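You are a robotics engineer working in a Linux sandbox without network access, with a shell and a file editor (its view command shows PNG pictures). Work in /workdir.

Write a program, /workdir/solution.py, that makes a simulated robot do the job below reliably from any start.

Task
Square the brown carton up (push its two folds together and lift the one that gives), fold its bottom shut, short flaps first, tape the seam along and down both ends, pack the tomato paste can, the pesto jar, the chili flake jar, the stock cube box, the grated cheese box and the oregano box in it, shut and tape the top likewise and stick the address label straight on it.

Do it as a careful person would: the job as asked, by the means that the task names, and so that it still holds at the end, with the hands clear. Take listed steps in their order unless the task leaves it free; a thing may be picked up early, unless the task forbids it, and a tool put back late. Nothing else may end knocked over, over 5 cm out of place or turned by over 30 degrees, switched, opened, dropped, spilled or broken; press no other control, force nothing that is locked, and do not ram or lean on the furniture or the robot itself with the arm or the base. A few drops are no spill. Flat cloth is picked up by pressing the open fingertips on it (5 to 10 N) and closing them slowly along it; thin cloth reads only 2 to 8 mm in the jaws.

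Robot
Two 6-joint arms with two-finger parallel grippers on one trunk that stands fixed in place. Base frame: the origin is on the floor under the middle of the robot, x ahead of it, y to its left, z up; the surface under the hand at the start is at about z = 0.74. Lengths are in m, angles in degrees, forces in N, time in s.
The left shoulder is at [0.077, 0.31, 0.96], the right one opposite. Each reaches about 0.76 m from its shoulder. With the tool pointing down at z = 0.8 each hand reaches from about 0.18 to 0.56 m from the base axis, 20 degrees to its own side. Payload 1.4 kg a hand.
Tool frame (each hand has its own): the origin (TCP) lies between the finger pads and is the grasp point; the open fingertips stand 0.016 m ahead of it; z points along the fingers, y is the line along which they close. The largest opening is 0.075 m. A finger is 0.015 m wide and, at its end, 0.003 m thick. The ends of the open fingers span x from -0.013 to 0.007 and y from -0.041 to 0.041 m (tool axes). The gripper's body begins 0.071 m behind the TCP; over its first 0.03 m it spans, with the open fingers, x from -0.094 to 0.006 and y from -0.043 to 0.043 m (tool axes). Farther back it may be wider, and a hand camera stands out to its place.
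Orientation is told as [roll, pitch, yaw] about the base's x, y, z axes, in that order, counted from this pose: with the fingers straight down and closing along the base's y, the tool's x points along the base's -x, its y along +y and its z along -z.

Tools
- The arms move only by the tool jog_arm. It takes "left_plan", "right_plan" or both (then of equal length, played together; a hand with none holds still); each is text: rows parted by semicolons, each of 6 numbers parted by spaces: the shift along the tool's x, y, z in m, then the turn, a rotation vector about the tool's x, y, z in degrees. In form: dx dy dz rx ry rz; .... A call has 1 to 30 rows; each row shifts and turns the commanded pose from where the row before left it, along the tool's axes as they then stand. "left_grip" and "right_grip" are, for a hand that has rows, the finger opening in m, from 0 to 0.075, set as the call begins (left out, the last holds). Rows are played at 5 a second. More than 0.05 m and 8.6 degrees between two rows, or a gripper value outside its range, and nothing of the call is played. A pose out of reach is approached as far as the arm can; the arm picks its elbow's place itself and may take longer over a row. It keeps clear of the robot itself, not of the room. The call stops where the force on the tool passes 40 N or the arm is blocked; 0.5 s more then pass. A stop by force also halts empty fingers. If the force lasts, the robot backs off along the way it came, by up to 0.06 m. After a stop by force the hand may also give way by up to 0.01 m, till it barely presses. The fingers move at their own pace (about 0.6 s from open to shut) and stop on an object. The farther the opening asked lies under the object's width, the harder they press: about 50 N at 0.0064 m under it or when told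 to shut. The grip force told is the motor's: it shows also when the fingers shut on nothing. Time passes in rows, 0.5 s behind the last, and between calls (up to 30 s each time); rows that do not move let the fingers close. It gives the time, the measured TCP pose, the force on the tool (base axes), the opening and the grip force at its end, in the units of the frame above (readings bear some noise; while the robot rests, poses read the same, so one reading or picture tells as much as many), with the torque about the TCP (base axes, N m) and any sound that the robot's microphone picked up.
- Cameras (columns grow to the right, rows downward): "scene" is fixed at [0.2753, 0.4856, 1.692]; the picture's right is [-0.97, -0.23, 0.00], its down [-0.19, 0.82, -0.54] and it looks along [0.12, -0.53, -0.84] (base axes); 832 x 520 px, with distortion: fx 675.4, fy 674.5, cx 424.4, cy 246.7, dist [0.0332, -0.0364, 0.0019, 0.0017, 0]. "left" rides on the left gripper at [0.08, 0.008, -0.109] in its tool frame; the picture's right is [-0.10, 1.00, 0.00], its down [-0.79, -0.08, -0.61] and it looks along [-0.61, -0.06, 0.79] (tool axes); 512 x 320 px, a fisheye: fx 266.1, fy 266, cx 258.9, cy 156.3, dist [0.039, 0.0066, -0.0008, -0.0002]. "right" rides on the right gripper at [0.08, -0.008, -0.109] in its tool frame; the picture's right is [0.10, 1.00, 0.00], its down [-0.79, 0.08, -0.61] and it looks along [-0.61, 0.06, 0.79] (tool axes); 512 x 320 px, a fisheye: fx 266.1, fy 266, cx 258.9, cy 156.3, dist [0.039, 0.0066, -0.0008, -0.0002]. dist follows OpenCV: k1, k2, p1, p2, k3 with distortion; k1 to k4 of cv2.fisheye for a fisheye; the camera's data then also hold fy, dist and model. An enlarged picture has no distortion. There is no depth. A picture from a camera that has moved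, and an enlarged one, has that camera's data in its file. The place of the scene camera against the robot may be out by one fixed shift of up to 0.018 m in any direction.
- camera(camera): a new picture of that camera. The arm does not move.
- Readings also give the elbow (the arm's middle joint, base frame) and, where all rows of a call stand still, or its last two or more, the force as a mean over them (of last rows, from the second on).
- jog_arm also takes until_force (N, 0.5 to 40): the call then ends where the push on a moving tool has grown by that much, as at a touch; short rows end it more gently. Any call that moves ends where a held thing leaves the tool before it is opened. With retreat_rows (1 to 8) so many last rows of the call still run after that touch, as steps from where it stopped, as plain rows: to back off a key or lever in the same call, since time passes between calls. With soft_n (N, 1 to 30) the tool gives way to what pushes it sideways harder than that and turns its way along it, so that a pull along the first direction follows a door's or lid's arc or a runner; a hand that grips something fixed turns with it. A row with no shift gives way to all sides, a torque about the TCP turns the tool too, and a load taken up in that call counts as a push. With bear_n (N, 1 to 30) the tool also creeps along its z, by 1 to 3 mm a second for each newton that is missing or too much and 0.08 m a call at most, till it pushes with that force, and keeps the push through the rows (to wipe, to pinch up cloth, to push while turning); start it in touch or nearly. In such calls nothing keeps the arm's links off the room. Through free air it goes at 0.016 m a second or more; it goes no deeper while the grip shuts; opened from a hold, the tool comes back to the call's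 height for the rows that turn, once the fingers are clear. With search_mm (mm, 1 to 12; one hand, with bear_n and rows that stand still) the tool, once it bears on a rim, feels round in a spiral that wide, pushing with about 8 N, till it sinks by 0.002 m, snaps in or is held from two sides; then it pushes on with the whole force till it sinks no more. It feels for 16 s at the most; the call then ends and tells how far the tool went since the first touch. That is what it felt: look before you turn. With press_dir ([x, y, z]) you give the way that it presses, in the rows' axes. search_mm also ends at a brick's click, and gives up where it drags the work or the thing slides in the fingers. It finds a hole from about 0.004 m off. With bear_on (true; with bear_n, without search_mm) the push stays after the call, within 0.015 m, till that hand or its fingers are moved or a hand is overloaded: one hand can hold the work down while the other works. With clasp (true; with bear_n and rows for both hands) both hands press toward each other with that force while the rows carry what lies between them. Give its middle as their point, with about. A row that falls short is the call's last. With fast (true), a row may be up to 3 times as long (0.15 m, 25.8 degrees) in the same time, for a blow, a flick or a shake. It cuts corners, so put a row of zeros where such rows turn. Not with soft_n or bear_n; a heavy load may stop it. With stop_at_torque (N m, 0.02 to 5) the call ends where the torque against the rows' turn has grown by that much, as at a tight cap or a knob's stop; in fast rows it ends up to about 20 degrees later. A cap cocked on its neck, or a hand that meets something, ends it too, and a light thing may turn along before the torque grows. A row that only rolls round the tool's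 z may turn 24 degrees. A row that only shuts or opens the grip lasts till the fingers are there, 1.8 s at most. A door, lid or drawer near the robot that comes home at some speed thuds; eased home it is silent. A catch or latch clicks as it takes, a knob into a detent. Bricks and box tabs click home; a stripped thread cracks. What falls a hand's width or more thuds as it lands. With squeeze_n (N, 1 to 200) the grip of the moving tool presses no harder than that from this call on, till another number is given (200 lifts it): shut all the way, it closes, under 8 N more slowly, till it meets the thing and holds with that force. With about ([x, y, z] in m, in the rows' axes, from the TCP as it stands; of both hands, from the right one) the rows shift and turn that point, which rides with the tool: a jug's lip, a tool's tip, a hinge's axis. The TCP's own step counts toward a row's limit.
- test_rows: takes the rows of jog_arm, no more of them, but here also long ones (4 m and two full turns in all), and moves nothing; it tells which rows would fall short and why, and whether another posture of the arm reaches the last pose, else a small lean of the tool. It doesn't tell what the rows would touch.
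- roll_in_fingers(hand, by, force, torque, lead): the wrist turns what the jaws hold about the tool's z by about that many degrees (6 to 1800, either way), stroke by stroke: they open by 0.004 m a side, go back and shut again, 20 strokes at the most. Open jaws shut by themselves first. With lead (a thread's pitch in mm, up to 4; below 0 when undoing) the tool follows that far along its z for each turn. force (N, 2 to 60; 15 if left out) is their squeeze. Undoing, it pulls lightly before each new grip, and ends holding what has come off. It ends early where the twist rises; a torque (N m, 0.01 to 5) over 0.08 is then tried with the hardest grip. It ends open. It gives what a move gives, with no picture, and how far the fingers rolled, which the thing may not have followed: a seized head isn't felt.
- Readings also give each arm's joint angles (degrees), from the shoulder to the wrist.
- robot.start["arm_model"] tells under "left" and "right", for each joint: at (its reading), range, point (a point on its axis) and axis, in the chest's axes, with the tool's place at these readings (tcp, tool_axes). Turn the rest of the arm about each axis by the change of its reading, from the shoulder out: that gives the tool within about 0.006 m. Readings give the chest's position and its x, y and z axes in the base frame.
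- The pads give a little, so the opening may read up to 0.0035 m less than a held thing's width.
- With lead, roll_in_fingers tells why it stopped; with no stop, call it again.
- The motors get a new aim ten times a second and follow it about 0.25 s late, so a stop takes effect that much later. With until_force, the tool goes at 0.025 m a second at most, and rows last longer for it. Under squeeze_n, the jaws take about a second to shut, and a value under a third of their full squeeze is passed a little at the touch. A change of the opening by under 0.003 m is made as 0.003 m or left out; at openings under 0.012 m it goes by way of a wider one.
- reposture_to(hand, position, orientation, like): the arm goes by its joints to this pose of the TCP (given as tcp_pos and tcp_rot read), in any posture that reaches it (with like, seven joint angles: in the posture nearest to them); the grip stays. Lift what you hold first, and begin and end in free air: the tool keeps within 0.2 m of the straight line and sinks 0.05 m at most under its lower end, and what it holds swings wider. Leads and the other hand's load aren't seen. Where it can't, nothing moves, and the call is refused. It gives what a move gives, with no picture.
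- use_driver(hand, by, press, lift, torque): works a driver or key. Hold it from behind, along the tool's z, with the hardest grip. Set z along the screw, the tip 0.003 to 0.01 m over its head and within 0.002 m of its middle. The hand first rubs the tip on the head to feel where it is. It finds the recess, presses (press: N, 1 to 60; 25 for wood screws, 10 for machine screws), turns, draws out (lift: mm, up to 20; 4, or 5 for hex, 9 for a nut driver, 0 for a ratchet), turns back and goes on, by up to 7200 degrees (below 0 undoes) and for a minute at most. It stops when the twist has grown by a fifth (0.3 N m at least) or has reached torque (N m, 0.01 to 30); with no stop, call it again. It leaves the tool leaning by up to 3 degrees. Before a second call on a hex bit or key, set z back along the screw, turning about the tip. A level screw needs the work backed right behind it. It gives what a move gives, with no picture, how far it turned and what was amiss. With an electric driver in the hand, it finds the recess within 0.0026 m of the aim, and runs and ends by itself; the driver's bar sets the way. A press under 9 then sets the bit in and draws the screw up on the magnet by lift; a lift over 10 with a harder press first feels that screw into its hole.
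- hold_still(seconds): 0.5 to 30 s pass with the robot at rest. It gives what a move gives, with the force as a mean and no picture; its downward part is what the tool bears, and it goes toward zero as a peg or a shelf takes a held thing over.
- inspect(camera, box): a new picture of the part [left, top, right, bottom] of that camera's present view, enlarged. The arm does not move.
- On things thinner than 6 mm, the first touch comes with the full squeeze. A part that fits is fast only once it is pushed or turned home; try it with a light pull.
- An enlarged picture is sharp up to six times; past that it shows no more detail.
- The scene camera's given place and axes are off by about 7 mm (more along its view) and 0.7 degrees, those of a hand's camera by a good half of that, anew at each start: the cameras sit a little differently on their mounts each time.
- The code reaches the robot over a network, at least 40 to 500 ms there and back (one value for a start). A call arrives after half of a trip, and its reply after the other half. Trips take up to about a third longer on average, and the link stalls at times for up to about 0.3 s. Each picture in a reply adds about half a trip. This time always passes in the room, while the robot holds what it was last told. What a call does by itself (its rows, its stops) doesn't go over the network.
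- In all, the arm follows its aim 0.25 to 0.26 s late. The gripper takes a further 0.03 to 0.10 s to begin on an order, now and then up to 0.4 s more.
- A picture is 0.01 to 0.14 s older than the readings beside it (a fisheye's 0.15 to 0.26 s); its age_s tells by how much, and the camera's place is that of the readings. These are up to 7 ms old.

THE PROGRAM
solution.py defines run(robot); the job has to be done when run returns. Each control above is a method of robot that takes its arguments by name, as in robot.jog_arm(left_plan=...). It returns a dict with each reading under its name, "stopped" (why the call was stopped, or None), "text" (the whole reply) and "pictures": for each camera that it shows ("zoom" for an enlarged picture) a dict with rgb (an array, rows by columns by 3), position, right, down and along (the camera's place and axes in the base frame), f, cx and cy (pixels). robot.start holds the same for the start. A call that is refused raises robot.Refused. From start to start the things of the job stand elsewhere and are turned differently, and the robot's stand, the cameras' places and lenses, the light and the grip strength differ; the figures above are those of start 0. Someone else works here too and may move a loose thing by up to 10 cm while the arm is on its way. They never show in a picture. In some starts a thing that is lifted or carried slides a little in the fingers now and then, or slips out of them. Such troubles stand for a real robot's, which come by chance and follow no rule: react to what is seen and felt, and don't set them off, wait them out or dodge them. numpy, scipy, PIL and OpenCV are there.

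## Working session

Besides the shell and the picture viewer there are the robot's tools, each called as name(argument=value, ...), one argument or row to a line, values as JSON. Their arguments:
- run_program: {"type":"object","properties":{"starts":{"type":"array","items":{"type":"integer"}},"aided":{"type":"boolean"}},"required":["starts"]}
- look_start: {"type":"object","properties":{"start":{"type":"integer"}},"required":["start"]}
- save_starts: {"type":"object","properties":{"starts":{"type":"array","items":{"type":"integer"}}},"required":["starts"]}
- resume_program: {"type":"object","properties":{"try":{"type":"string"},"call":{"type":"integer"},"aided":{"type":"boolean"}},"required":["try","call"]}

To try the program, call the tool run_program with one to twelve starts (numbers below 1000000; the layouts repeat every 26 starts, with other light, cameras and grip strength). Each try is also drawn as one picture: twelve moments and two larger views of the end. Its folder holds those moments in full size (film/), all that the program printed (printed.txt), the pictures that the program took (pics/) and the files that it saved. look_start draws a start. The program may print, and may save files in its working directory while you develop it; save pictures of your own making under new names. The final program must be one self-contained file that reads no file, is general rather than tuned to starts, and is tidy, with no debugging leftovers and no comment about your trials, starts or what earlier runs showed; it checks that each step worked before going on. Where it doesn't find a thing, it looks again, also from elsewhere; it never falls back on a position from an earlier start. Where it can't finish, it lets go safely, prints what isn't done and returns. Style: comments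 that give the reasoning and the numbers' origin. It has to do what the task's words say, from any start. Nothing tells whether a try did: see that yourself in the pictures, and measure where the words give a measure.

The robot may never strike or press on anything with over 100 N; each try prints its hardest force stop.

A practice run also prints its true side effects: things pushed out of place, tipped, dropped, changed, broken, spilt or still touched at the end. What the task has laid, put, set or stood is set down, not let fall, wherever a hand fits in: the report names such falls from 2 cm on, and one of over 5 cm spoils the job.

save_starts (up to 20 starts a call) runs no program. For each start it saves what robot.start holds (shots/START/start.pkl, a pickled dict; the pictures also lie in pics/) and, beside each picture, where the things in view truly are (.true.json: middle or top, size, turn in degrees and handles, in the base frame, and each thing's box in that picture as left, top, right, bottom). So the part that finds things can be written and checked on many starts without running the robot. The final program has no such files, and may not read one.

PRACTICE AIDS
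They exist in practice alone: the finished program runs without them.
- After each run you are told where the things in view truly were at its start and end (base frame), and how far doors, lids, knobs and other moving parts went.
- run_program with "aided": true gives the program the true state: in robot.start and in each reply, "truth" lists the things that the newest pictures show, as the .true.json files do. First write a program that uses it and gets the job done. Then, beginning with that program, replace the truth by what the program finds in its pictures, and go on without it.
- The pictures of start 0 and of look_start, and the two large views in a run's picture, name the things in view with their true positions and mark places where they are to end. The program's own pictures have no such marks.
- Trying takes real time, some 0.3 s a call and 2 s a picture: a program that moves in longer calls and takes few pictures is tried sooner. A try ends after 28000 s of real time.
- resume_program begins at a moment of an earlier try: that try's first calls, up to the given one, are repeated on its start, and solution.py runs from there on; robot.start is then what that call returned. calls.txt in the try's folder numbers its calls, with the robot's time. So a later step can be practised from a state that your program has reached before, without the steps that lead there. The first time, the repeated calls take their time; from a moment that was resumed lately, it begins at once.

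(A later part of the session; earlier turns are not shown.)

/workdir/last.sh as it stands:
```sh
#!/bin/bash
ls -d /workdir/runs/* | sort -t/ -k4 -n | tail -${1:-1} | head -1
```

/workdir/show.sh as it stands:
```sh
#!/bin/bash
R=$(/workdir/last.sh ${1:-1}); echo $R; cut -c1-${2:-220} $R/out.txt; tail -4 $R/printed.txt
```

```bash
cd /workdir; cat src/job.py; cat src/plan.py
```

```text
HALF = vec(LENGTH / 2 + BOARD, WIDTH / 2 + BOARD, HEIGHT / 2 + BOARD / 2)     # of the shut carton, outside
REACH_OUT = HEIGHT / 2 + FLAP                                                 # middle to an open long flap's edge
BOTTOM, TOP = -1, 1
# The robot's own shelf and mast.
TRUNK = [box((0.02, 0, 0.86), (0.25, 0.76, 0.07)), box((0.0, 0, 1.3), (0.09, 0.09, 0.9))]
TABLE_TOP = box((0.6, 0, TABLE - 0.02), (0.9, 2.0, 0.04))


def standing(x, y, phi, end_up):
    """Pose of the carton with that end up: on its open top flaps, or on its taped bottom."""
    height = REACH_OUT if end_up == BOTTOM else HALF[2]
    return pose([x, y, TABLE + height], rot(Z, phi) @ np.column_stack([Y, -end_up * X, end_up * Z]))


def heading(T):
    """Angle of the carton's length against the base's y."""
    return math.degrees(math.atan2(-T[0, 0], T[1, 0]))


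class Job:
    def __init__(self, robot):
        self.bot = Bot(robot)
        self.arms = self.bot.arms
        self.carton, self.shear, self.flaps = None, FLAT, {}
        self.things = {}            # name: box of everything else that stands on the table
        self.table_edge = None

    def panels(self):
        return carton_panels(self.carton, self.shear, self.flaps)

    def around(self, *but):
        """All that the arms must keep clear of, except the carton and the things named."""
        return TRUNK + [TABLE_TOP] + [b for name, b in self.things.items() if name not in but]

    def travel(self, goals, grips=None, rest=0):
        self.bot.travel(goals, self.around() + self.panels(), grips, rest=rest)

    def park(self, *hands):
        self.travel({h: pose([0.3, 0.4 * SIDE[h], 1.06], rot(Z, 10 * SIDE[h]) @ rot(Y, -30) @ DOWN) for h in hands})

    # ---- looking round ----

    def survey(self):
        """Calibrate the arms on the flat carton."""
        bot = self.bot
        # Till things are found, keep over all that may stand on the table and short of the instruction card.
        unknown = TRUNK + [box((0.6, 0, 0.79), (0.9, 2.0, 0.1)), box((0.82, 0, 0.95), (0.4, 1.2, 0.4))]
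        place = find_flat_carton([bot.picture(camera, bot.reply) for camera in ('scene', LEFT, RIGHT)])
        middle = apply(lying(*place), (-WIDTH / 2, -WIDTH / 2, 0))
        rest = {h: pose([0.3, 0.42 * SIDE[h], 1.06], rot(Z, 10 * SIDE[h]) @ rot(Y, -30) @ DOWN) for h in HANDS}
        views = []
        bot.travel(rest, unknown, {h: OPEN for h in HANDS})
        for hand, arm in self.arms.items():
            poses = [T for T in looks_at(arm, middle, unknown, (0.27, 0.4))
                     if apart(arm.balls(T), self.arms[OTHER[hand]].balls()) > 0.05]
            for T in spread_out(hand, poses, 6):
                bot.travel({hand: T}, unknown, rest=2)
                views.append(bot.picture(hand))
            bot.travel({hand: rest[hand]}, unknown)
        self.carton = lying(*calibrate(bot, views, find_flat_carton(views)))
        return views

    # ---- squaring up ----

    def square_up(self, x, y):
        """Push the folds together, lift the right one, and crease the walls beyond square so that they stay."""
        bot = self.bot
        start = vec(*self.carton[:2, 3], heading(self.carton))
        # The left hand pushes with the back of its shut fingers; the right one, open, takes its fold
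        # between the fingers, to push with the outer one and later to press on top with the inner one.
        at = {LEFT: vec(0.001, -0.003, 0.016), RIGHT: vec(0.001, -OPEN / 2, 0.016)}
        floor, felt = {h: TABLE for h in HANDS}, {h: 0.0 for h in HANDS}

        def keys(place, angle, heights, out=0.0, force=0.0):
            Q, a = rot(Z, place[2]), math.radians(angle)
            u, middle = Q @ Y, vec(place[0], place[1], 0)
            lean = WIDTH * (Z * math.sin(a) - u * math.cos(a))
            points = {LEFT: middle + LENGTH / 2 * u, RIGHT: middle - LENGTH / 2 * u + lean - WIDTH * math.sin(math.radians(FLAT)) * Z}
            tilt = {LEFT: -20 - 0.5 * max(angle - 50, 0), RIGHT: 10}
            push = {LEFT: -u, RIGHT: unit(LENGTH * u - lean) if angle > 10 else u}
            return {h: key_at(points[h] + (SIDE[h] * out + felt[h]) * u + (floor[h] + heights[h]) * Z,
                              Q @ rot(X, tilt[h]) @ DOWN, at[h], force * push[h]) for h in HANDS}

        def go(*moments, **options):
            bot.move({h: [m[h] for m in moments] for h in HANDS}, **options)

        def level(height):
            return {h: height for h in HANDS}

        def tip(hand):
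            return apply(self.arms[hand].tool(), at[hand])

        self.travel({h: k.T for h, k in keys(start, FLAT, level(0.05), 0.009).items()}, {LEFT: 0.0, RIGHT: OPEN})
        go(keys(start, FLAT, level(0.008), 0.009))
        go(keys(start, FLAT, level(-0.005), 0.009), step=0.004)
        floor.update({h: tip(h)[2] for h in HANDS})
        print('floor', floor)
        # The right fold stands 7 to 14 mm over the table; a fingertip higher than 9 mm slips over it.
        for right, most in ((5.5, 15), (4, 19), (7, 22)):
            heights = {LEFT: 0.0005, RIGHT: right / 1000}
            # Force without contact would swing the soft wrists up and over the folds, so touch them first.
            go(keys(start, FLAT, heights, 0.009), keys(start, FLAT, heights, -0.01), step=0.004)
            for hand, key in keys(start, FLAT, heights).items():
                felt[hand] += (tip(hand) - apply(key.T, key.at)) @ key.T[:3, 1]
            go(*[keys(start, FLAT, heights, -0.008 * (1 - force / 8), force) for force in (2, 4, 6, 8)])
            span = np.linalg.norm(tip(LEFT) - tip(RIGHT))
            print(felt, span, self.told())
            rise = [keys(start, angle, heights, 0, force) for angle, force in
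                    ((7.4, 8), (7.4, most), (10, most), (14, most - 3), (19, 10), (25, 8), (30, 7))]
            for k in rise:
                go(k, step=0.005)
                print(span - np.linalg.norm(tip(LEFT) - tip(RIGHT)), self.told())
            # At 30 degrees the folds are 13.5 mm nearer each other.
            if span - np.linalg.norm(tip(LEFT) - tip(RIGHT)) > 0.007:
                break
            go(keys(start, FLAT, heights, 0, 7), keys(start, FLAT, heights), keys(start, FLAT, heights, 0.009), step=0.01)
        else:
            raise Trouble('neither fold gives')
        goal = vec(x, y, 0)
        go(*[keys(start + (goal - start) * np.clip((angle - 30) / 55, 0, 1), angle, heights, 0, 5)
             for angle in (40, 50, 60, 70, 80, 88)], step=0.015)
        print(self.told())
        self.carton, self.shear = lying(*goal), 90.0
        self.crease(9)

    def crease(self, seconds):
        """Shear the lying carton on to its creases' stop at 135 degrees and hold it there.

        Friction under the right hand's inner fingertip draws the upper wall along, so nothing has to
        hold the carton back.  The creases take a set with time: after nine seconds they spring back to square.
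        """
        bot, arm = self.bot, self.arms[RIGHT]
        Q = rot(Z, heading(self.carton))
        u, at = Q @ Y, vec(0.001, OPEN / 2 + 0.0015, 0.016)
        top = apply(arm.tool(), at) * [1, 1, 0] + (TABLE + WIDTH + 2 * BOARD) * Z

        def key(angle, force, lift=0.0):
            a = math.radians(angle)
            return key_at(top + WIDTH * ((math.sin(a) - 1) * Z - math.cos(a) * u) + lift * Z,
                          Q @ rot(X, max(0, 10 - 0.4 * (angle - 90))) @ DOWN, at, force)

        bot.move({RIGHT: [key(90, 3 * u, 0.006), key(90, 3 * u - 8 * Z)]}, step=0.005)
        left = self.arms[LEFT].goal
        bot.move({LEFT: [eased(left), eased(left, 0.012 * u + 0.02 * Z), eased(left, 0.02 * u + 0.09 * Z)]})
        self.park(LEFT)
        bot.move({RIGHT: [key(a, (3 * u - 8 * Z) * max(0, (130 - a) / 40) - 4 * Z * min(1, (a - 90) / 40))
                          for a in range(95, 141, 5)]})
        print(self.told())
        bot.wait(seconds)
        bot.move({RIGHT: [key(a, NO_FORCE, 0.004) for a in range(135, 89, -5)]})
        bot.move({RIGHT: [pose(arm.goal.T[:3, 3] + 0.03 * Z - 0.02 * u, Q @ rot(Y, -15) @ DOWN)]})
        print(self.told())

    # ---- turning and shifting the carton between the fingertips ----

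    def clasp(self, poses, spot, squeeze=5.5, follow=(0.0, 0.3, 0.6)):
        """Take the end walls at `spot` (the carton's y, z) between the fingertips and lead it through the poses."""
        keys = {}
        for hand, arm in self.arms.items():
            touches = [Touch(apply(T, (SIDE[hand] * HALF[0], *spot)), -SIDE[hand] * T[:3, 0],
                             -SIDE[hand] * squeeze * T[:3, 0], carton_panels(T, 90.0, self.flaps),
                             T[:3, :3] @ poses[0][:3, :3].T) for T in poses]
            keys[hand], merit = fingertip_keys(arm, touches, self.around(), follow, slant=42)
            print(hand, 'merit', merit, keys[hand][0].T[:3, 2], keys[hand][-1].T[:3, 2], keys[hand][0].at)
            if merit < 0:
                raise Trouble('the %s hand cannot follow the carton' % hand)
        out = {h: SIDE[h] * poses[0][:3, 0] for h in HANDS}
        self.travel({h: eased(keys[h][0], 0.016 * out[h]).T for h in HANDS}, {h: 0.0 for h in HANDS})
        # The walls lean by some millimetres, so close in till the two tips together lag behind their aims.
        for depth in np.arange(0.0, 0.035, 0.005):
            self.bot.move({h: [eased(keys[h][0], -depth * out[h])] for h in HANDS}, step=0.005)
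            felt = {h: self.arms[h].miss(keys[h][0]) @ out[h] for h in HANDS}
            if sum(felt.values()) + 2 * depth > 0.007:
                break
        else:
            raise Trouble('the fingertips met no carton')
        print('felt', felt)
        keys = {h: [Key(shifted(k.T, felt[h] * SIDE[h] * T[:3, 0]), k.force, k.at) for k, T in zip(keys[h], poses)] for h in HANDS}
        self.bot.move({h: keys[h][:1] for h in HANDS})
        for i in range(1, len(poses), self.chunk):
            self.bot.move({h: keys[h][i:i + self.chunk] for h in HANDS}, step=0.012, turn=4)
            print(self.told())
        self.carton = poses[-1]
        self.bot.move({h: [eased(keys[h][-1]), eased(keys[h][-1], 0.016 * SIDE[h] * poses[-1][:3, 0])] for h in HANDS}, step=0.008)

    def tumble(self, x, y, phi, back, up):
        """Tip the carton a quarter turn away from the robot, so that it ends at x, y, turned to phi.

        The tips take it `back` and `up` from its middle.  As they rise, its weight turns it between
        them with its far lower edge trailing on the table; that edge swings through under the tips,
        and as they sink again it takes the carton the rest of the way.
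        """
        T = self.carton
        u = T[:3, 0]
        ahead = np.cross(u, Z)
        corners = np.array([apply(F, half * s) for F, half in self.panels() for s in itertools.product((-1, 1), repeat=3)])
        edge = T[:3, 3] * [1, 1, 0] + TABLE * Z + ahead * ((corners - T[:3, 3]) @ ahead).max()
        spot = T[:3, 3] + up * Z - back * ahead
        over = math.degrees(math.atan2((edge - spot) @ ahead, spot[2] - TABLE))
        held = apply(inv(T), spot)

        def landing(tilt):
            swung = turned(turned(T, u, 90, edge), Z, phi - heading(T), edge)
            return shifted(turned(turned(T, u, tilt, edge), Z, phi - heading(T), edge), vec(x, y, swung[2, 3]) - swung[:3, 3])

        swung = min(90.0, over + 27)
        goal = apply(landing(swung), held)
        poses = []
        for tilt in np.linspace(0, over, 9):
            share = np.clip((tilt - 5) / (over - 5), 0, 1)
            P = turned(turned(T, u, tilt, edge), Z, share * (phi - heading(T)), edge)
            poses.append(shifted(P, (spot + share * (goal - spot) - apply(P, held)) * [1, 1, 0] + 0.007 * share * Z))
        top = apply(poses[-1], held)
        poses += [shifted(landing(swung), top - goal)] + [landing(tilt) for tilt in np.linspace(swung, 90, 1 + int((95 - swung) / 6))]
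        self.clasp(poses + [shifted(poses[-1], -0.002 * Z)], held[1:])
        self.carton = poses[-1]


class Touch:
    """One moment of a fingertip's push: where, which way, the force, and how the things stand then."""

    def __init__(self, point, push, force, boxes, turn=np.eye(3)):
        self.point, self.push, self.force = np.asarray(point, float), unit(push), np.asarray(force, float)
        self.boxes, self.turn = boxes, turn


TIP_CORNERS = vec([0.007, 0.003, 0.016], [0.007, -0.003, 0.016], [-0.005, 0.003, 0.016], [-0.005, -0.003, 0.016])
ORIENTATIONS = Rotation.random(12000, random_state=0).as_matrix()


def key_at(point, R, at, force=NO_FORCE):
    return Key(pose(point - R @ at, R), force, at)


def rough_margin(hand, T):
    q = inverse(hand, T)
    return -90.0 if q is None else min((q - Q_LOW).min(), (Q_HIGH - q).min(), 1.5 * (q[2] - 22))


def fingertip_keys(arm, touches, obstacles, follow=(0.0,), avoid=None, slant=0.0):
    """Keys for the shut fingertips along the touches, and how good they are (1 is ample, under 0 fails).

    The hand may turn by a share (one of `follow`) of what the touched thing turns.  Of all orientations
    the one is taken that keeps farthest from joint limits, obstacles and the rest of the touched thing.
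    """
    probes = [touches[i] for i in sorted(set(np.rint(np.linspace(0, len(touches) - 1, 6)).astype(int)))]
    hand = hand_balls(0.0)
    away = np.linalg.norm(hand[:, :3] - TIP, axis=1)

    def keys(R, share, some):
        frames = [from_rotvec(share * rotvec(t.turn)) @ R for t in some]
        at = TIP_CORNERS[np.argmax(TIP_CORNERS @ sum(F.T @ t.push for F, t in zip(frames, some)))]
        return [key_at(t.point, F, at, t.force) for F, t in zip(frames, some)]

    def merit(R, share, floor):
        way, worst = keys(R, share, probes), 2.0
        for key, touch in zip(way, probes):
            angle = math.degrees(math.acos(min(1.0, key.T[:3, 2] @ touch.push)))
            worst = min(worst, rough_margin(arm.hand, key.T) / 14, 1 + (angle - slant) / 10)
            if worst <= floor:
                return worst
        for key, touch in zip(way, probes):
            balls = arm.balls(key.T, 0.0)
            # The hand has to fit in a cone that stands on the contact, with a fifth of the distance to spare.
            spare = distances(balls[len(LINKS):][:len(hand)], touch.boxes)[away > 0.012] / np.minimum(away[away > 0.012], 0.1)
            worst = min(worst, spare.min() / 0.2, (clearance(balls, obstacles) - 0.004) / 0.02, arm.margin(key) / 10,
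                        clearance(balls[:len(LINKS)], touch.boxes) / 0.03,
                        2.0 if avoid is None else (apart(balls, avoid) - 0.015) / 0.03)
            if worst <= floor:
                return worst
        return worst

    return search_orientation(merit, follow, lambda R, share: keys(R, share, touches),
                              ORIENTATIONS[ORIENTATIONS[:, :, 2] @ probes[len(probes) // 2].push > 0.2])


def search_orientation(merit, variants, result, candidates):
    """The best of the candidates and variants by merit(R, variant, floor), then bettered by small steps."""
    best = (-1.0, candidates[0], variants[0])
    for i, R in enumerate(candidates):
        variant = variants[i % len(variants)]
        value = merit(R, variant, best[0])
        if value > best[0]:
            best = (value, R, variant)
    rng = np.random.default_rng(0)
    for spread in np.linspace(10, 1.5, 120):
        R, variant = from_rotvec(rng.normal(size=3) * spread) @ best[1], best[2]
        value = merit(R, variant, best[0])
        if value > best[0]:
            best = (value, R, variant)
    return result(*best[1:]), best[0]


def eased(key, shift=NO_FORCE):
    """The key without its force, and shifted."""
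    return Key(shifted(key.T, shift), NO_FORCE, key.at)
```

```bash
cd /workdir; cat src/bot.py src/body.py
```

```text
class Trouble(Exception):
    """A step did not work out; the message says what was seen or felt."""


STIFFNESS = vec(400, 400, 400, 12, 12, 12)      # N m per rad, command against reading
FLEX = vec(0, 0.05, 0.03, 0.5, 0.5, 0.3)        # degrees per N m, reading against the true joint
GIVE = np.degrees(1 / STIFFNESS) + FLEX
# What calibration may find: six joint offsets (degrees), then shift (m) and turn (degrees) of the
# shoulder and of the camera on the hand.  Means and spreads come from pictures of known things.
ERROR_MEAN = vec(0, 0, 0, 0, 0, 0, 0.006, 0.002, -0.003, 0, -0.9, 0, 0, 0, 0, 0, 0, 0)
ERROR_SPREAD = vec(0.8, 0.8, 0.8, 2, 2, 2, 0.003, 0.003, 0.002, 0.4, 0.4, 0.1, 0.004, 0.004, 0.004, 0.4, 0.4, 0.4)
NO_FORCE = np.zeros(3)


def small_pose(x):
    return pose(x[:3], from_rotvec(x[3:6]))


def read_pose(reply, hand):
    return pose(reply[hand + '_tcp_pos'], rpy_to_axes(reply[hand + '_tcp_rot']))


class Key:
    """A true tool pose, with the force the tool is to exert there at the point `at` (tool frame)."""

    def __init__(self, T, force=NO_FORCE, at=TIP):
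        self.T, self.force, self.at = T, np.asarray(force, float), np.asarray(at, float)

    def towards(self, other, s):
        """The way to another key, on which the point `at` goes straight."""
        R = blend(self.T, other.T, s)[:3, :3]
        point = (1 - s) * apply(self.T, other.at) + s * apply(other.T, other.at)
        return Key(pose(point - R @ other.at, R), self.force + s * (other.force - self.force), other.at)


class Arm:
    """Turns motor readings into true poses and wished poses into motor commands."""

    def __init__(self, hand, start):
        self.hand, self.error = hand, ERROR_MEAN.copy()
        self.mount = inv(read_pose(start, hand)) @ View(start['pictures'][hand]).T
        self.q = self.aim = inverse(hand, read_pose(start, hand))
        self.gap = self.grip = OPEN
        self.load, self.weight = None, None     # what it holds: balls, and (newtons, place), tool frame
        self.goal = Key(self.tool())

    def shoulder(self, error):
        at = vec(0.06, 0.3 * SIDE[self.hand], 0.92)
        return pose(at) @ small_pose(error[6:12]) @ pose(-at)

    def bent(self):
        """The readings plus what the links yield to their weight and to the load the motors hold."""
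        return self.q + FLEX * (weight_torques(self.hand, self.q) + STIFFNESS * np.radians(self.q - self.aim))

    def tool(self, q=None, error=None):
        error = self.error if error is None else error
        return self.shoulder(error) @ forward(self.hand, (self.bent() if q is None else q) + error[:6])

    def camera(self, q=None, error=None):
        error = self.error if error is None else error
        return self.tool(q, error) @ self.mount @ small_pose(error[12:])

    def command(self, key):
        """Motor angles for a key: the soft joints are aimed beyond it by what the forces bend them."""
        q = inverse(self.hand, inv(self.shoulder(self.error)) @ key.T)
        if q is None:
            return None
        torque = jacobian(self.hand, q, apply(key.T, key.at))[:3].T @ key.force
        if self.weight:
            torque += self.weight[0] * jacobian(self.hand, q, apply(key.T, self.weight[1]))[2]
        return q - self.error[:6] - FLEX * weight_torques(self.hand, q) + GIVE * torque

    def margin(self, key):
        """Degrees left to the nearest joint limit; a nearly straight elbow counts as one."""
        q = self.command(key if isinstance(key, Key) else Key(key))
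        return -90.0 if q is None else min((q - Q_LOW).min(), (Q_HIGH - q).min(), q[2] - 22)

    def miss(self, key=None):
        """Where the tool's point is, counted from where the key wants it."""
        key = key or self.goal
        return apply(self.tool(), key.at) - apply(key.T, key.at)

    def balls(self, T=None, gap=None):
        return arm_balls(self.hand, self.goal.T if T is None else T, self.gap if gap is None else gap, self.load)


class Bot:
    """Both arms: moves given as true poses, and pictures with their true cameras."""

    def __init__(self, robot):
        self.robot, self.reply = robot, robot.start
        self.arms = {h: Arm(h, robot.start) for h in HANDS}
        self.scene_error = np.zeros(6)

    def call(self, name, **arguments):
        reply = getattr(self.robot, name)(**arguments)
        if 'left_tcp_pos' in reply:
            self.reply = reply
            for hand, arm in self.arms.items():
                arm.q, arm.gap = inverse(hand, read_pose(reply, hand)), reply[hand + '_finger_gap']
        return reply

    def picture(self, camera, reply=None):
        view = View((reply or self.call('camera', camera=camera))['pictures'][camera])
        view.hand = camera if camera in HANDS else None
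        if view.hand:
            view.q = self.arms[camera].bent()
            view.T = self.arms[camera].camera()
        else:
            view.told = view.T
            view.T = view.told @ small_pose(self.scene_error)
        view.hide(np.vstack([arm.balls(arm.tool()) for arm in self.arms.values()]))
        return view

    def play(self, aims, grips=None, **options):
        """Send motor angles, one set a row; returns why the arms stopped, or None."""
        for hand, grip in (grips or {}).items():
            self.arms[hand].grip = grip
            options[hand + '_grip'] = grip
        for first in range(0, max(map(len, aims.values())), 30):
            for hand, rows in aims.items():
                poses = [forward(hand, q) for q in [self.arms[hand].aim] + rows[first:first + 30]]
                steps = [inv(a) @ b for a, b in zip(poses, poses[1:])]
                options[hand + '_plan'] = ';'.join('%.6f %.6f %.6f %.4f %.4f %.4f' % (*D[:3, 3], *rotvec(D[:3, :3]))
                                                   for D in steps)
            stopped = self.call('jog_arm', **options)['stopped']
            for hand, rows in aims.items():
                arm = self.arms[hand]
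                arm.aim = arm.q if stopped else rows[first:first + 30][-1]
                if stopped:
                    arm.goal = Key(arm.tool())
            if stopped:
                return stopped
        return None

    def follow(self, aims, grips=None, step=0.045, turn=8.0, rest=0, **options):
        """Go through motor angles by the joints, in as many rows as step (m) and turn (degrees) ask."""
        count = max(map(len, aims.values()))
        ways = {h: [self.arms[h].aim] + q + [q[-1]] * (count - len(q)) for h, q in aims.items()}
        rows = {h: [] for h in ways}
        for i in range(count):
            n = 1
            while True:
                parts = {h: np.linspace(w[i], w[i + 1], n + 1) for h, w in ways.items()}
                worst = max(stride(forward(h, a), forward(h, b), step, turn)
                            for h, p in parts.items() for a, b in zip(p, p[1:]))
                if worst <= 1:
                    break
                n = max(n + 1, int(n * worst))
            for h in rows:
                rows[h] += list(parts[h][1:])
        return self.play({h: r + r[-1:] * rest for h, r in rows.items()}, grips, **options)

    def move(self, paths, grips=None, step=0.02, turn=6.0, rest=0, **options):
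        """Go straight from key to key, both hands in step; raises Trouble if they are stopped."""
        count = max(map(len, paths.values()))
        keys = {h: [self.arms[h].goal] + [k if isinstance(k, Key) else Key(k) for k in p + p[-1:] * (count - len(p))]
                for h, p in paths.items()}
        aims = {h: [] for h in keys}
        for i in range(count):
            n = math.ceil(max(max(stride(k[i].T, k[i + 1].T, step, turn),
                                  np.linalg.norm(k[i + 1].force - k[i].force) / 4, 1) for k in keys.values()) - 1e-6)
            for h, k in keys.items():
                for j in range(n):
                    key = k[i].towards(k[i + 1], (j + 1) / n)
                    if self.arms[h].margin(key) < 0.2:
                        raise Trouble('the %s hand cannot reach %s' % (h, np.round(key.T[:3, 3], 2)))
                    aims[h].append(self.arms[h].command(key))
        for h, k in keys.items():
            self.arms[h].goal = k[-1]
        stopped = self.follow(aims, grips, rest=rest, **options)
        if stopped:
            raise Trouble(stopped)

    def travel(self, goals, obstacles, grips=None, room=0.025, rest=0):
        """Go by the joints to far poses, round the obstacles and the other arm."""
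        ways = {h: self.route(h, T, obstacles, room, (grips or {}).get(h)) for h, T in goals.items()}
        if len(goals) == 2 and not (all(ways.values()) and self.pass_each_other(ways)):
            for hand in sorted(goals, key=lambda h: ways[h] is None):
                self.travel({hand: goals[hand]}, obstacles, grips and {h: grips[h] for h in grips if h == hand}, room, rest)
            return
        for hand, way in ways.items():
            if way is None:
                raise Trouble('no free way for the %s hand to %s' % (hand, np.round(goals[hand][:3, 3], 2)))
        for hand, T in goals.items():
            self.arms[hand].goal = Key(T)
        stopped = self.follow({h: [self.arms[h].command(Key(T)) for T in w[1:]] for h, w in ways.items()}, grips, rest=rest)
        if stopped:
            raise Trouble(stopped)

    def pass_each_other(self, ways):
        count = max(map(len, ways.values()))
        padded = {h: w + w[-1:] * (count - len(w)) for h, w in ways.items()}
        for i in range(count - 1):
            legs = [[self.arms[h].balls(T) for T in joint_leg(h, w[i], w[i + 1], 12)] for h, w in padded.items()]
            if min(apart(a, b) for a, b in zip(*legs)) < 0.02:
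                return False
        return True

    def route(self, hand, goal, obstacles, room, grip=None):
        """Poses to pass through, or None.  Near its ends a way may be as tight as those ends are."""
        arm, other = self.arms[hand], self.arms[OTHER[hand]].balls()
        start, gap = arm.goal.T, max(arm.gap, grip or 0)
        if arm.margin(goal) < 0.5:
            return None

        def free(T):
            balls = arm.balls(T, gap)
            return min(clearance(balls, obstacles), apart(balls, other))

        ends = [(T[:3, 3], free(T)) for T in (start, goal)]

        def open_leg(A, B):
            return all(free(T) >= min([room] + [c - 0.002 + 0.15 * np.linalg.norm(T[:3, 3] - p) for p, c in ends])
                       for T in joint_leg(hand, A, B))

        rng = np.random.default_rng(0)
        trees = [[start]], [[goal]]
        for attempt in range(700):
            near, far = trees[attempt % 2], trees[1 - attempt % 2]
            if attempt:
                way = near[rng.integers(len(near))] if attempt > 120 else near[0]
                T = way[-1]
                shift = rng.normal(size=3) * 0.05 + rng.uniform(0, 0.12) * Z - rng.uniform(0, 0.06) * T[:3, 2]
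                T = pose(T[:3, 3] + shift, from_rotvec(rng.normal(size=3) * 10 - rng.uniform(0, 20) * Y) @ T[:3, :3])
                if len(way) > 3 or arm.margin(T) < 3 or free(T) < room or not open_leg(way[-1], T):
                    continue
                near.append(way + [T])
            here = inverse(hand, near[-1][-1])
            for way in sorted(far, key=lambda w: len(w) * 30 + np.abs(inverse(hand, w[-1]) - here).max())[:5]:
                if open_leg(near[-1][-1], way[-1]):
                    return (near[-1] + way[::-1])[::1 - 2 * (attempt % 2)]
        return None

    def wait(self, seconds):
        self.call('hold_still', seconds=seconds)


def stride(A, B, step, turn):
    """How many rows of that size lie between two poses."""
    D = inv(A) @ B
    return max(np.linalg.norm(D[:3, 3]) / step, np.linalg.norm(rotvec(D[:3, :3])) / turn)


def joint_leg(hand, A, B, count=None):
    qa, qb = inverse(hand, A), inverse(hand, B)
    count = count or int(max(np.abs(qb - qa) / vec(2.5, 2.5, 2.5, 4, 4, 8))) + 2
    return [forward(hand, q) for q in np.linspace(qa, qb, count)]


OPEN = 0.075
TIP = vec(0.001, 0, 0.016)          # middle of the fingertips' end edge, tool frame


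def finger_balls():
    """One finger as small balls (x, y outward from its pad, z, radius), measured on enlarged pictures."""
    balls = []
    for z in (0.0145, 0.008, 0.0, -0.008, -0.016, -0.024, -0.032, -0.04, -0.048):
        rear = np.interp(-z, (-0.016, 0.015, 0.03, 0.042), (-0.005, -0.04, -0.06, -0.095))
        thick = np.interp(-z, (-0.016, 0.045), (0.003, 0.024))
        for x in np.linspace(0.007, rear, int((0.007 - rear) / 0.009) + 2):
            radius = thick * np.interp(x, (rear, 0.007), (0.6, 1)) / 2
            balls.append((np.clip(x, rear + radius, 0.007 - radius), radius, z, radius))
    return np.array(balls)


FINGER = finger_balls()
# Rail plate, motor, the camera's stalk and the camera (tool frame).
PALM = np.array([(x, y, -0.067, 0.013) for x in np.linspace(-0.083, -0.005, 6) for y in np.linspace(-0.03, 0.03, 5)]
                + [(-0.044, 0, z, 0.032) for z in np.arange(-0.1, -0.17, -0.015)]
                + [(x, 0, -0.125, 0.007) for x in np.arange(-0.005, 0.07, 0.01)]
                + [(0.08, 0, -0.115, 0.019)])
# Link number, place in the zero posture (x, z) and radius.
LINKS = np.array([(1, 0.08, 1.05, 0.05), (1, 0.08, 1.14, 0.05), (2, 0.08, 1.224, 0.055), (2, 0.14, 1.28, 0.045),
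                  (2, 0.2, 1.284, 0.042), (2, 0.26, 1.284, 0.042), (3, 0.325, 1.284, 0.048), (3, 0.36, 1.325, 0.04),
                  (3, 0.399, 1.34, 0.043), (4, 0.399, 1.284, 0.042)])


def hand_balls(gap):
    fingers = [FINGER * [1, s, 1, 1] + [0, s * gap / 2, 0, 0] for s in (-1, 1)]
    return np.vstack(fingers + [PALM])


def arm_balls(hand, T, gap, load=None):
    """The arm with its tool at T as balls in the base frame; load is what it holds, in the tool frame."""
    frames = link_frames(hand, inverse(hand, T))[0]
    links = [(*apply(frames[int(i)], [x, 0.3 * SIDE[hand], z]), r) for i, x, z, r in LINKS]
    riding = hand_balls(gap) if load is None else np.vstack([hand_balls(gap), load])
    return np.vstack([links, np.column_stack([apply(T, riding[:, :3]), riding[:, 3]])])


def box(centre, size, yaw=0.0):
    return pose(centre, rot(Z, yaw)), np.asarray(size, float) / 2


def distances(balls, boxes):
    """Distance from each ball to the nearest box; negative where they overlap."""
    frames, half = np.array([T for T, _ in boxes]), np.array([h for _, h in boxes])
    d = np.abs((balls[None, :, :3] - frames[:, None, :3, 3]) @ frames[:, :3, :3]) - half[:, None]
    return (np.linalg.norm(np.maximum(d, 0), axis=2) + np.minimum(d.max(2), 0)).min(0) - balls[:, 3]


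def clearance(balls, boxes):
    return distances(balls, boxes).min()


def apart(a, b):
    """Least distance between two sets of balls."""
    return (cdist(a[:, :3], b[:, :3]) - a[:, 3:] - b[:, 3]).min()
```

resume_program(
  try="runs/037_start7",
  call=49,
  aided=true,
)

```text
start 7: the program ran to its end; ended at 129 s after 12 calls; force stops 0; side effects: none; picture: runs/047_start7/film.png
truly, at the start (base frame, m): brown carton middle [0.451, -0.115, 0.742], turned -85.0 degrees; tomato paste can middle [0.545, 0.136, 0.78], turned 83.0 degrees; brown carton inside top [0.407, -0.119, 0.828], turned -85.0 degrees; pesto jar middle [0.447, 0.14, 0.782], turned 88.0 degrees; chili flake jar middle [0.349, 0.143, 0.784], turned 93.0 degrees; stock cube box middle [0.548, 0.236, 0.764], turned 87.0 degrees; grated cheese box middle [0.45, 0.24, 0.778], turned 92.0 degrees; oregano box middle [0.352, 0.243, 0.774], turned 86.0 degrees; address label middle [0.608, -0.493, 0.815], turned -89.0 degrees; brown carton front bottom flap middle [0.357, -0.123, 0.742], turned to 0.0 degrees (shut 90.0, open 0.0); brown carton left bottom flap middle [0.358, -0.088, 0.749], turned to 0.0 degrees (shut 90.0, open 0.0); brown carton back bottom flap middle [0.373, -0.293, 0.752], turned to 0.0 degrees (shut 90.0, open 0.0); brown carton left wall middle [0.448, -0.08, 0.749], turned to 2.0 degrees (shut 90.0, open 0.0); brown carton back wall middle [0.467, -0.284, 0.752], turned to 178.0 degrees (shut 90.0, open 0.0); brown carton left top flap middle [0.537, -0.072, 0.749], turned to 0.0 degrees (shut 90.0, open 0.0); brown carton front top flap middle [0.544, -0.106, 0.742], turned to 0.0 degrees (shut 90.0, open 0.0)
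truly, at the end (base frame, m): brown carton middle [0.34, -0.104, 0.876], turned -90.0 degrees; tomato paste can middle [0.545, 0.137, 0.78], turned 83.0 degrees; brown carton inside top [0.427, -0.103, 0.921], turned -90.0 degrees; pesto jar middle [0.446, 0.142, 0.782], turned 88.0 degrees; chili flake jar middle [0.349, 0.143, 0.784], turned 93.0 degrees; stock cube box middle [0.548, 0.236, 0.764], turned 87.0 degrees; grated cheese box middle [0.45, 0.24, 0.778], turned 92.0 degrees; oregano box middle [0.352, 0.243, 0.774], turned 86.0 degrees; address label middle [0.608, -0.493, 0.815], turned -89.0 degrees; brown carton right bottom flap middle [0.428, -0.233, 0.966], turned to -0.0 degrees (shut 90.0, open 0.0); brown carton right wall middle [0.428, -0.233, 0.876], turned to 84.5 degrees (shut 90.0, open 0.0); brown carton front bottom flap middle [0.341, -0.104, 0.97], turned to 0.3 degrees (shut 90.0, open 0.0); brown carton right top flap middle [0.428, -0.233, 0.787], turned to -0.0 degrees (shut 90.0, open 0.0); red tape gun middle [0.402, -0.629, 0.778], turned 90.0 degrees; brown carton back bottom flap middle [0.513, -0.119, 0.97], turned to 0.0 degrees (shut 90.0, open 0.0); brown carton back wall middle [0.513, -0.119, 0.876], turned to 95.5 degrees (shut 90.0, open 0.0)
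truly, parts that move: brown carton front bottom flap turns from 90 (shut) to 0 (open) degrees: 0 at the start, 0 to 0.3 on the way, 0.3 at the end; brown carton left bottom flap turns from 90 (shut) to 0 (open) degrees: 0 at the start, 0 to 0 on the way, 0 at the end; brown carton back bottom flap turns from 90 (shut) to 0 (open) degrees: 0 at the start, 0 to 0 on the way, 0 at the end; brown carton left wall turns from 90 (shut) to 0 (open) degrees: 2 at the start, 2 to 88.6 on the way, 84.5 at the end; brown carton back wall turns from 90 (shut) to 0 (open) degrees: 178 at the start, 91.4 to 178 on the way, 95.5 at the end; brown carton left top flap turns from 90 (shut) to 0 (open) degrees: 0 at the start, 0 to 0 on the way, 0 at the end; brown carton front top flap turns from 90 (shut) to 0 (open) degrees: 0 at the start, 0 to 0 on the way, 0 at the end; brown carton right wall turns from 90 (shut) to 0 (open) degrees: 86.1 at the start, 84.5 to 88.6 on the way, 84.5 at the end
```

```bash
cd /workdir; ./show.sh; cat src/shape.py src/kin.py
```

```text
/workdir/runs/047_start7
left merit 1.6252334880055987 [ 0.346 -0.647 -0.679] [-0.001 -0.657 -0.754] [ 0.007 -0.003  0.016]
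right merit 1.7405894527187016 [ 0.656  0.673 -0.343] [ 0.121  0.65  -0.75 ] [0.007 0.003 0.016]
51 t114 C454,-111,742 y-87 t0 bw=93.1 lw=86.9 rw=86.9 | l d=0,1,2 | r d=0,-1,-1  rot 0,0,0 on walls ['1,-8,-32', '1,1,-32']
52 t115 C454,-110,742 y-87 t0 bw=91.4 lw=88.6 rw=88.6 | l d=0,1,1 | r d=2,-2,-2  rot 0,0,0 on walls ['2,1,-32', '2,1,-30']
53 t116 C455,-110,742 y-87 t0 bw=91.6 lw=88.4 rw=88.4 | l d=1,6,-2 | r d=5,-7,-3  rot 0,0,0 on walls ['-1,2,-31', '3,2,-29']
felt {'left': np.float64(-0.00450217666336827), 'right': np.float64(-0.0026446636995388294)}
54 t117 C451,-109,744 y-88 t1 bw=91.9 lw=88.1 rw=88.1 | l d=0,1,1 | r d=-1,0,-2  rot 0,1,-1 on walls ['-2,1,-31', '4,2,-29']
55 t118 C415,-110,799 y-89 t25 bw=92.1 lw=87.9 rw=87.9 | l d=1,1,0 | r d=-2,1,-1  rot -1,25,-2 on walls ['-1,1,-32', '2,2,-30']
55 t118 C415,-110,799 y-89 t25 bw=92.1 lw=87.9 rw=87.9 | l d=1,1,0 | r d=-2,1,-1 
56 t120 C371,-109,855 y-90 t57 bw=92.3 lw=87.7 rw=87.7 | l d=1,1,2 | r d=-1,0,-1  rot -2,57,-3 on walls ['0,1,-33', '1,2,-30']
56 t120 C371,-109,855 y-90 t57 bw=92.3 lw=87.7 rw=87.7 | l d=1,1,2 | r d=-1,0,-1 
57 t123 C336,-107,932 y-90 t109 bw=92.8 lw=87.2 rw=87.2 | l d=2,1,0 | r d=-1,0,0  rot -2,109,-2 on walls ['-1,1,-35', '2,2,-34']
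57 t123 C336,-107,932 y-90 t109 bw=92.8 lw=87.2 rw=87.2 | l d=2,1,0 | r d=-1,0,0 
58 t124 C340,-104,876 y-90 t90 bw=95.4 lw=84.6 rw=84.6 | l d=2,0,2 | r d=-1,0,1  rot -3,90,-2 on walls ['4,1,-33', '2,2,-32']
58 t124 C340,-104,876 y-90 t90 bw=95.4 lw=84.6 rw=84.6 | l d=2,0,2 | r d=-1,0,1 
59 t126 C340,-104,876 y-90 t90 bw=95.5 lw=84.5 rw=84.5 | l d=2,0,0 | r d=1,0,0  rot 0,1,1 on walls ['2,-15,-31', '-2,-14,-30']
true carton 427,-103,876 phi 0.5 moved -1,7,0 [-0.   0.9  0.5] res 0.0005 61 t129 C340,-104,876 y-90 t90 bw=95.5 rw=84.5 | l d=1,0,1 | r d=1,0,-1 
== saved up call 61


# The carton, between its creases: length, width, height, flap length, board thickness.
LENGTH, WIDTH, HEIGHT, FLAP, BOARD = 0.24, 0.17, 0.101, 0.085, 0.0035
TABLE = 0.74
WALLS = ('front', 'left', 'back', 'right')


def carton_panels(T, shear=90.0, flaps=None):
    """The twelve panels as (pose, half sizes).

    T is the middle of the squared carton: x along it to the left wall, y from the front wall to the
    back wall, z from the bottom to the top.  flaps maps (wall, -1 bottom or +1 top) to degrees folded in.
    """
    a = math.radians(shear)
    lean = WIDTH * vec(-math.cos(a), math.sin(a), 0)
    left, right = vec(LENGTH, -WIDTH, 0) / 2, vec(-LENGTH, -WIDTH, 0) / 2
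    panels = []
    for wall, p, q in zip(WALLS, (right, left, left + lean, right + lean), (left, left + lean, right + lean, right)):
        span = np.linalg.norm(q - p)
        along = (q - p) / span
        inward = np.cross(Z, along)
        middle = (p + q) / 2 - inward * BOARD / 2
        half_height = HEIGHT / 2 - (BOARD if wall in ('left', 'right') else 0)
        panels.append((T @ pose(middle, np.column_stack([along, inward, Z])), vec(span / 2, BOARD / 2, half_height)))
        for end in (-1, 1):
            b = math.radians((flaps or {}).get((wall, end), 0.0))
            out = end * Z * math.cos(b) + inward * math.sin(b)
            frame = pose(middle + end * half_height * Z + out * FLAP / 2,
                         np.column_stack([along, np.cross(out, along), out]))
            panels.append((T @ frame, vec(span / 2 - 0.003, BOARD / 2, FLAP / 2)))
    return panels


def lying(x, y, phi):
    """Pose of the carton on its front wall (middle at x, y), its bottom towards the robot."""
    return pose([x, y, TABLE + BOARD + WIDTH / 2], rot(Z, phi) @ np.column_stack([Y, Z, X]))


def ray_hits(origin, rays, boxes):
    """Distance along each ray to the first box (infinite where it meets none)."""
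    nearest = np.full(len(rays), np.inf)
    for T, half in boxes:
        o = (origin - T[:3, 3]) @ T[:3, :3]
        d = rays @ T[:3, :3]
        d = np.where(np.abs(d) < 1e-9, 1e-9, d)
        t0, t1 = (-half - o) / d, (half - o) / d
        enter, leave = np.minimum(t0, t1).max(1), np.maximum(t0, t1).min(1)
        nearest = np.where((enter < leave) & (enter > 0), np.minimum(nearest, enter), nearest)
    return nearest


def outline(view, camera, boxes, spacing=0.008):
    """Points of the boxes' outline in a view: box numbers, places in those boxes, pixels, outward normals."""
    owner, local, step = [], [], []
    for i, (_, half) in enumerate(boxes):
        for k in range(3):
            count = int(2 * half[k] / spacing)
            for s1, s2 in ((1, 1), (1, -1), (-1, 1), (-1, -1)) if count else ():
                p = np.tile(half * np.roll([0, s1, s2], k), (count, 1))
                p[:, k] = half[k] * ((np.arange(count) + 0.5) * 2 / count - 1)
                owner += [i] * count
                local.append(p)
                step.append(np.tile(np.eye(3)[k] * 1e-3, (count, 1)))
    owner, local, step = np.array(owner), np.vstack(local), np.vstack(step)
    world = placed(boxes, owner, local)
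    pixels = view.project(world, camera)
    tangent = view.project(placed(boxes, owner, local + step), camera) - pixels
    keep = view.visible(pixels) & (np.linalg.norm(tangent, axis=1) > 0.1)
    owner, local, pixels, tangent = owner[keep], local[keep], pixels[keep], tangent[keep]
    normals = unit(tangent[:, ::-1] * [1, -1])

    def covered(offset):
        return np.isfinite(ray_hits(camera[:3, 3], view.rays(pixels + offset * normals, camera), boxes))

    # Slots a few pixels wide show nothing of the background, so the outside must be clear for some way.
    ahead, behind = covered(0.15), covered(-0.15)
    keep = (ahead != behind) & ~np.where(ahead, covered(-5), covered(5))
    normals = np.where(ahead[:, None], -normals, normals)
    return owner[keep], local[keep], pixels[keep], normals[keep]


def placed(boxes, owner, local):
    frames = np.array([T for T, _ in boxes])[owner]
    return np.einsum('nij,nj->ni', frames[:, :3, :3], local) + frames[:, :3, 3]
import itertools
import math
import numpy as np
import cv2
from scipy.spatial.transform import Rotation
from scipy.optimize import least_squares
from scipy.spatial.distance import cdist

X, Y, Z = np.eye(3)
DOWN = np.diag([-1.0, 1.0, -1.0])      # tool axes with the fingers straight down
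HANDS = ('left', 'right')
LEFT, RIGHT = HANDS
SIDE = {LEFT: 1.0, RIGHT: -1.0}
OTHER = {LEFT: RIGHT, RIGHT: LEFT}


def vec(*a):
    return np.array(a, float)


def unit(v):
    v = np.asarray(v, float)
    return v / np.linalg.norm(v, axis=-1, keepdims=True)


def rot(axis, deg):
    return from_rotvec(unit(axis) * deg)


def rotvec(R):
    return np.degrees(cv2.Rodrigues(np.ascontiguousarray(R))[0][:, 0])


def from_rotvec(v):
    return cv2.Rodrigues(np.radians(np.asarray(v, float)))[0]


def wrap(deg, period=360.0):
    return (deg + period / 2) % period - period / 2


def pose(p, R=None):
    T = np.eye(4)
    T[:3, 3] = p
    if R is not None:
        T[:3, :3] = R
    return T


def inv(T):
    return pose(-T[:3, :3].T @ T[:3, 3], T[:3, :3].T)


def apply(T, p):
    return np.asarray(p, float) @ T[:3, :3].T + T[:3, 3]


def shifted(T, d):
    return pose(T[:3, 3] + np.asarray(d, float), T[:3, :3])


def turned(T, axis, deg, about):
    R = rot(axis, deg)
    return pose(R @ (T[:3, 3] - about) + about, R @ T[:3, :3])


def axes(z, x=None, y=None):
    """Tool axes from the finger direction z and, roughly, the tool's x or y."""
    z = unit(z)
    if x is None:
        x = np.cross(y, z)
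    x = unit(x - z * np.dot(x, z))
    return np.column_stack([x, np.cross(z, x), z])


def rpy_to_axes(rpy):
    return Rotation.from_euler('xyz', rpy, degrees=True).as_matrix() @ DOWN


def axes_to_rpy(R):
    return Rotation.from_matrix(R @ DOWN.T).as_euler('xyz', degrees=True)


def blend(A, B, s):
    return pose(A[:3, 3] + s * (B[:3, 3] - A[:3, 3]),
                A[:3, :3] @ from_rotvec(s * rotvec(A[:3, :3].T @ B[:3, :3])))


# Arm geometry: robot.start["arm_model"] unwound to the readings (0, 0, 90, 0, 90, 0), base frame.
Q_ZERO = vec(0, 0, 90, 0, 90, 0)
Q_LOW = vec(-148, -88, 2, -88, 2, -118)
Q_HIGH = vec(173, 118, 175, 88, 178, 118)
UPPER_ARM, FOREARM, FOREARM_BEND = 0.264, math.hypot(0.245, 0.06), math.atan2(0.06, 0.245)
WRIST_LINK = 0.074
WRIST_IN_TOOL = vec(-0.044, 0, -0.1664)


def joint_lines(hand):
    s = SIDE[hand]
    y = 0.3 * s
    points = np.array([[0.06, y, 0.919], [0.08, y, 0.96], [0.08, y, 1.224], [0.325, y, 1.284],
                       [0.399, y, 1.284], [0.399, y, 1.284]])
    return points, np.array([-s * Z, Y, Y, Y, s * Z, -s * X])


def link_frames(hand, q):
    """How each of the six links has moved from the zero posture, and the tool's pose."""
    points, dirs = joint_lines(hand)
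    T, frames = np.eye(4), []
    for p, a, dq in zip(points, dirs, np.asarray(q, float) - Q_ZERO):
        R = from_rotvec(a * dq)
        T = T @ pose(p - R @ p, R)
        frames.append(T)
    return frames, T @ pose([0.5654, 0.3 * SIDE[hand], 1.24], np.column_stack([-Z, Y, X]))


def forward(hand, q):
    return link_frames(hand, q)[1]


def inverse(hand, T):
    """Joint angles (elbow up) that put the tool at T, limits not applied; None if too far."""
    s = SIDE[hand]
    w = apply(T, WRIST_IN_TOOL) - [0.06, 0.3 * s, 0.96]
    heading = math.atan2(w[1], w[0])
    c, n = math.cos(heading), math.sin(heading)
    R = np.array([[c, n, 0], [-n, c, 0], [0, 0, 1]]) @ T[:3, :3]
    yaw = math.asin(max(-1.0, min(1.0, R[1, 2])))
    pitch = math.atan2(-R[2, 2], R[0, 2])
    a = math.hypot(w[0], w[1]) - 0.02 - WRIST_LINK * math.cos(pitch)
    b = w[2] + WRIST_LINK * math.sin(pitch)
    cos_elbow = (a * a + b * b - UPPER_ARM ** 2 - FOREARM ** 2) / (2 * UPPER_ARM * FOREARM)
    if abs(cos_elbow) > 1:
        return None
    elbow = math.acos(cos_elbow)
    lean = math.atan2(a, b) - math.atan2(FOREARM * math.sin(elbow), UPPER_ARM + FOREARM * cos_elbow)
    elbow += FOREARM_BEND
    up = vec(math.sin(pitch), 0, math.cos(pitch))
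    roll = math.atan2(R[:, 1] @ up, -R[:, 0] @ up)
    return np.degrees([-s * heading, lean, elbow, wrap(pitch - lean - elbow + math.pi / 2, 2 * math.pi),
                       math.pi / 2 + s * yaw, -s * roll])


def joint_margin(hand, T):
    """Degrees left to the nearest joint limit (a nearly straight elbow counts as one)."""
    q = inverse(hand, T)
    if q is None:
        return -90.0
    return min((q - Q_LOW).min(), (Q_HIGH - q).min(), q[2] - 24)


def joint_axes(hand, frames):
    """A point on each joint's axis and its direction, for links that stand at frames."""
    points, dirs = joint_lines(hand)
    F = np.array(frames)
    return np.einsum('nij,nj->ni', F[:, :3, :3], points) + F[:, :3, 3], np.einsum('nij,nj->ni', F[:, :3, :3], dirs)


def jacobian(hand, q, point):
    """Rows: speed of a point that rides with the tool, then the tool's turning speed, per joint (rad)."""
    points, dirs = joint_axes(hand, link_frames(hand, q)[0])
    return np.vstack([np.cross(dirs, point - points).T, dirs.T])


def weight_torques(hand, q):
    """Torque of the arm's own weight about each joint (N m), from rough link masses."""
    frames = link_frames(hand, q)[0]
    points, dirs = joint_axes(hand, frames)
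    y = 0.3 * SIDE[hand]
    masses = vec(0, 1.4, 1.0, 0.45, 0.4, 0.7)
    centres = ([0, y, 0], [0.08, y, 1.09], [0.2, y, 1.275], [0.385, y, 1.3], [0.41, y, 1.284], [0.47, y, 1.275])
    moments = np.array([m * apply(F, c) for m, F, c in zip(masses, frames, centres)])
    levers = np.cumsum(moments[::-1], 0)[::-1] - np.cumsum(masses[::-1])[::-1, None] * points
    return -9.81 * (dirs[:, 0] * levers[:, 1] - dirs[:, 1] * levers[:, 0])
```

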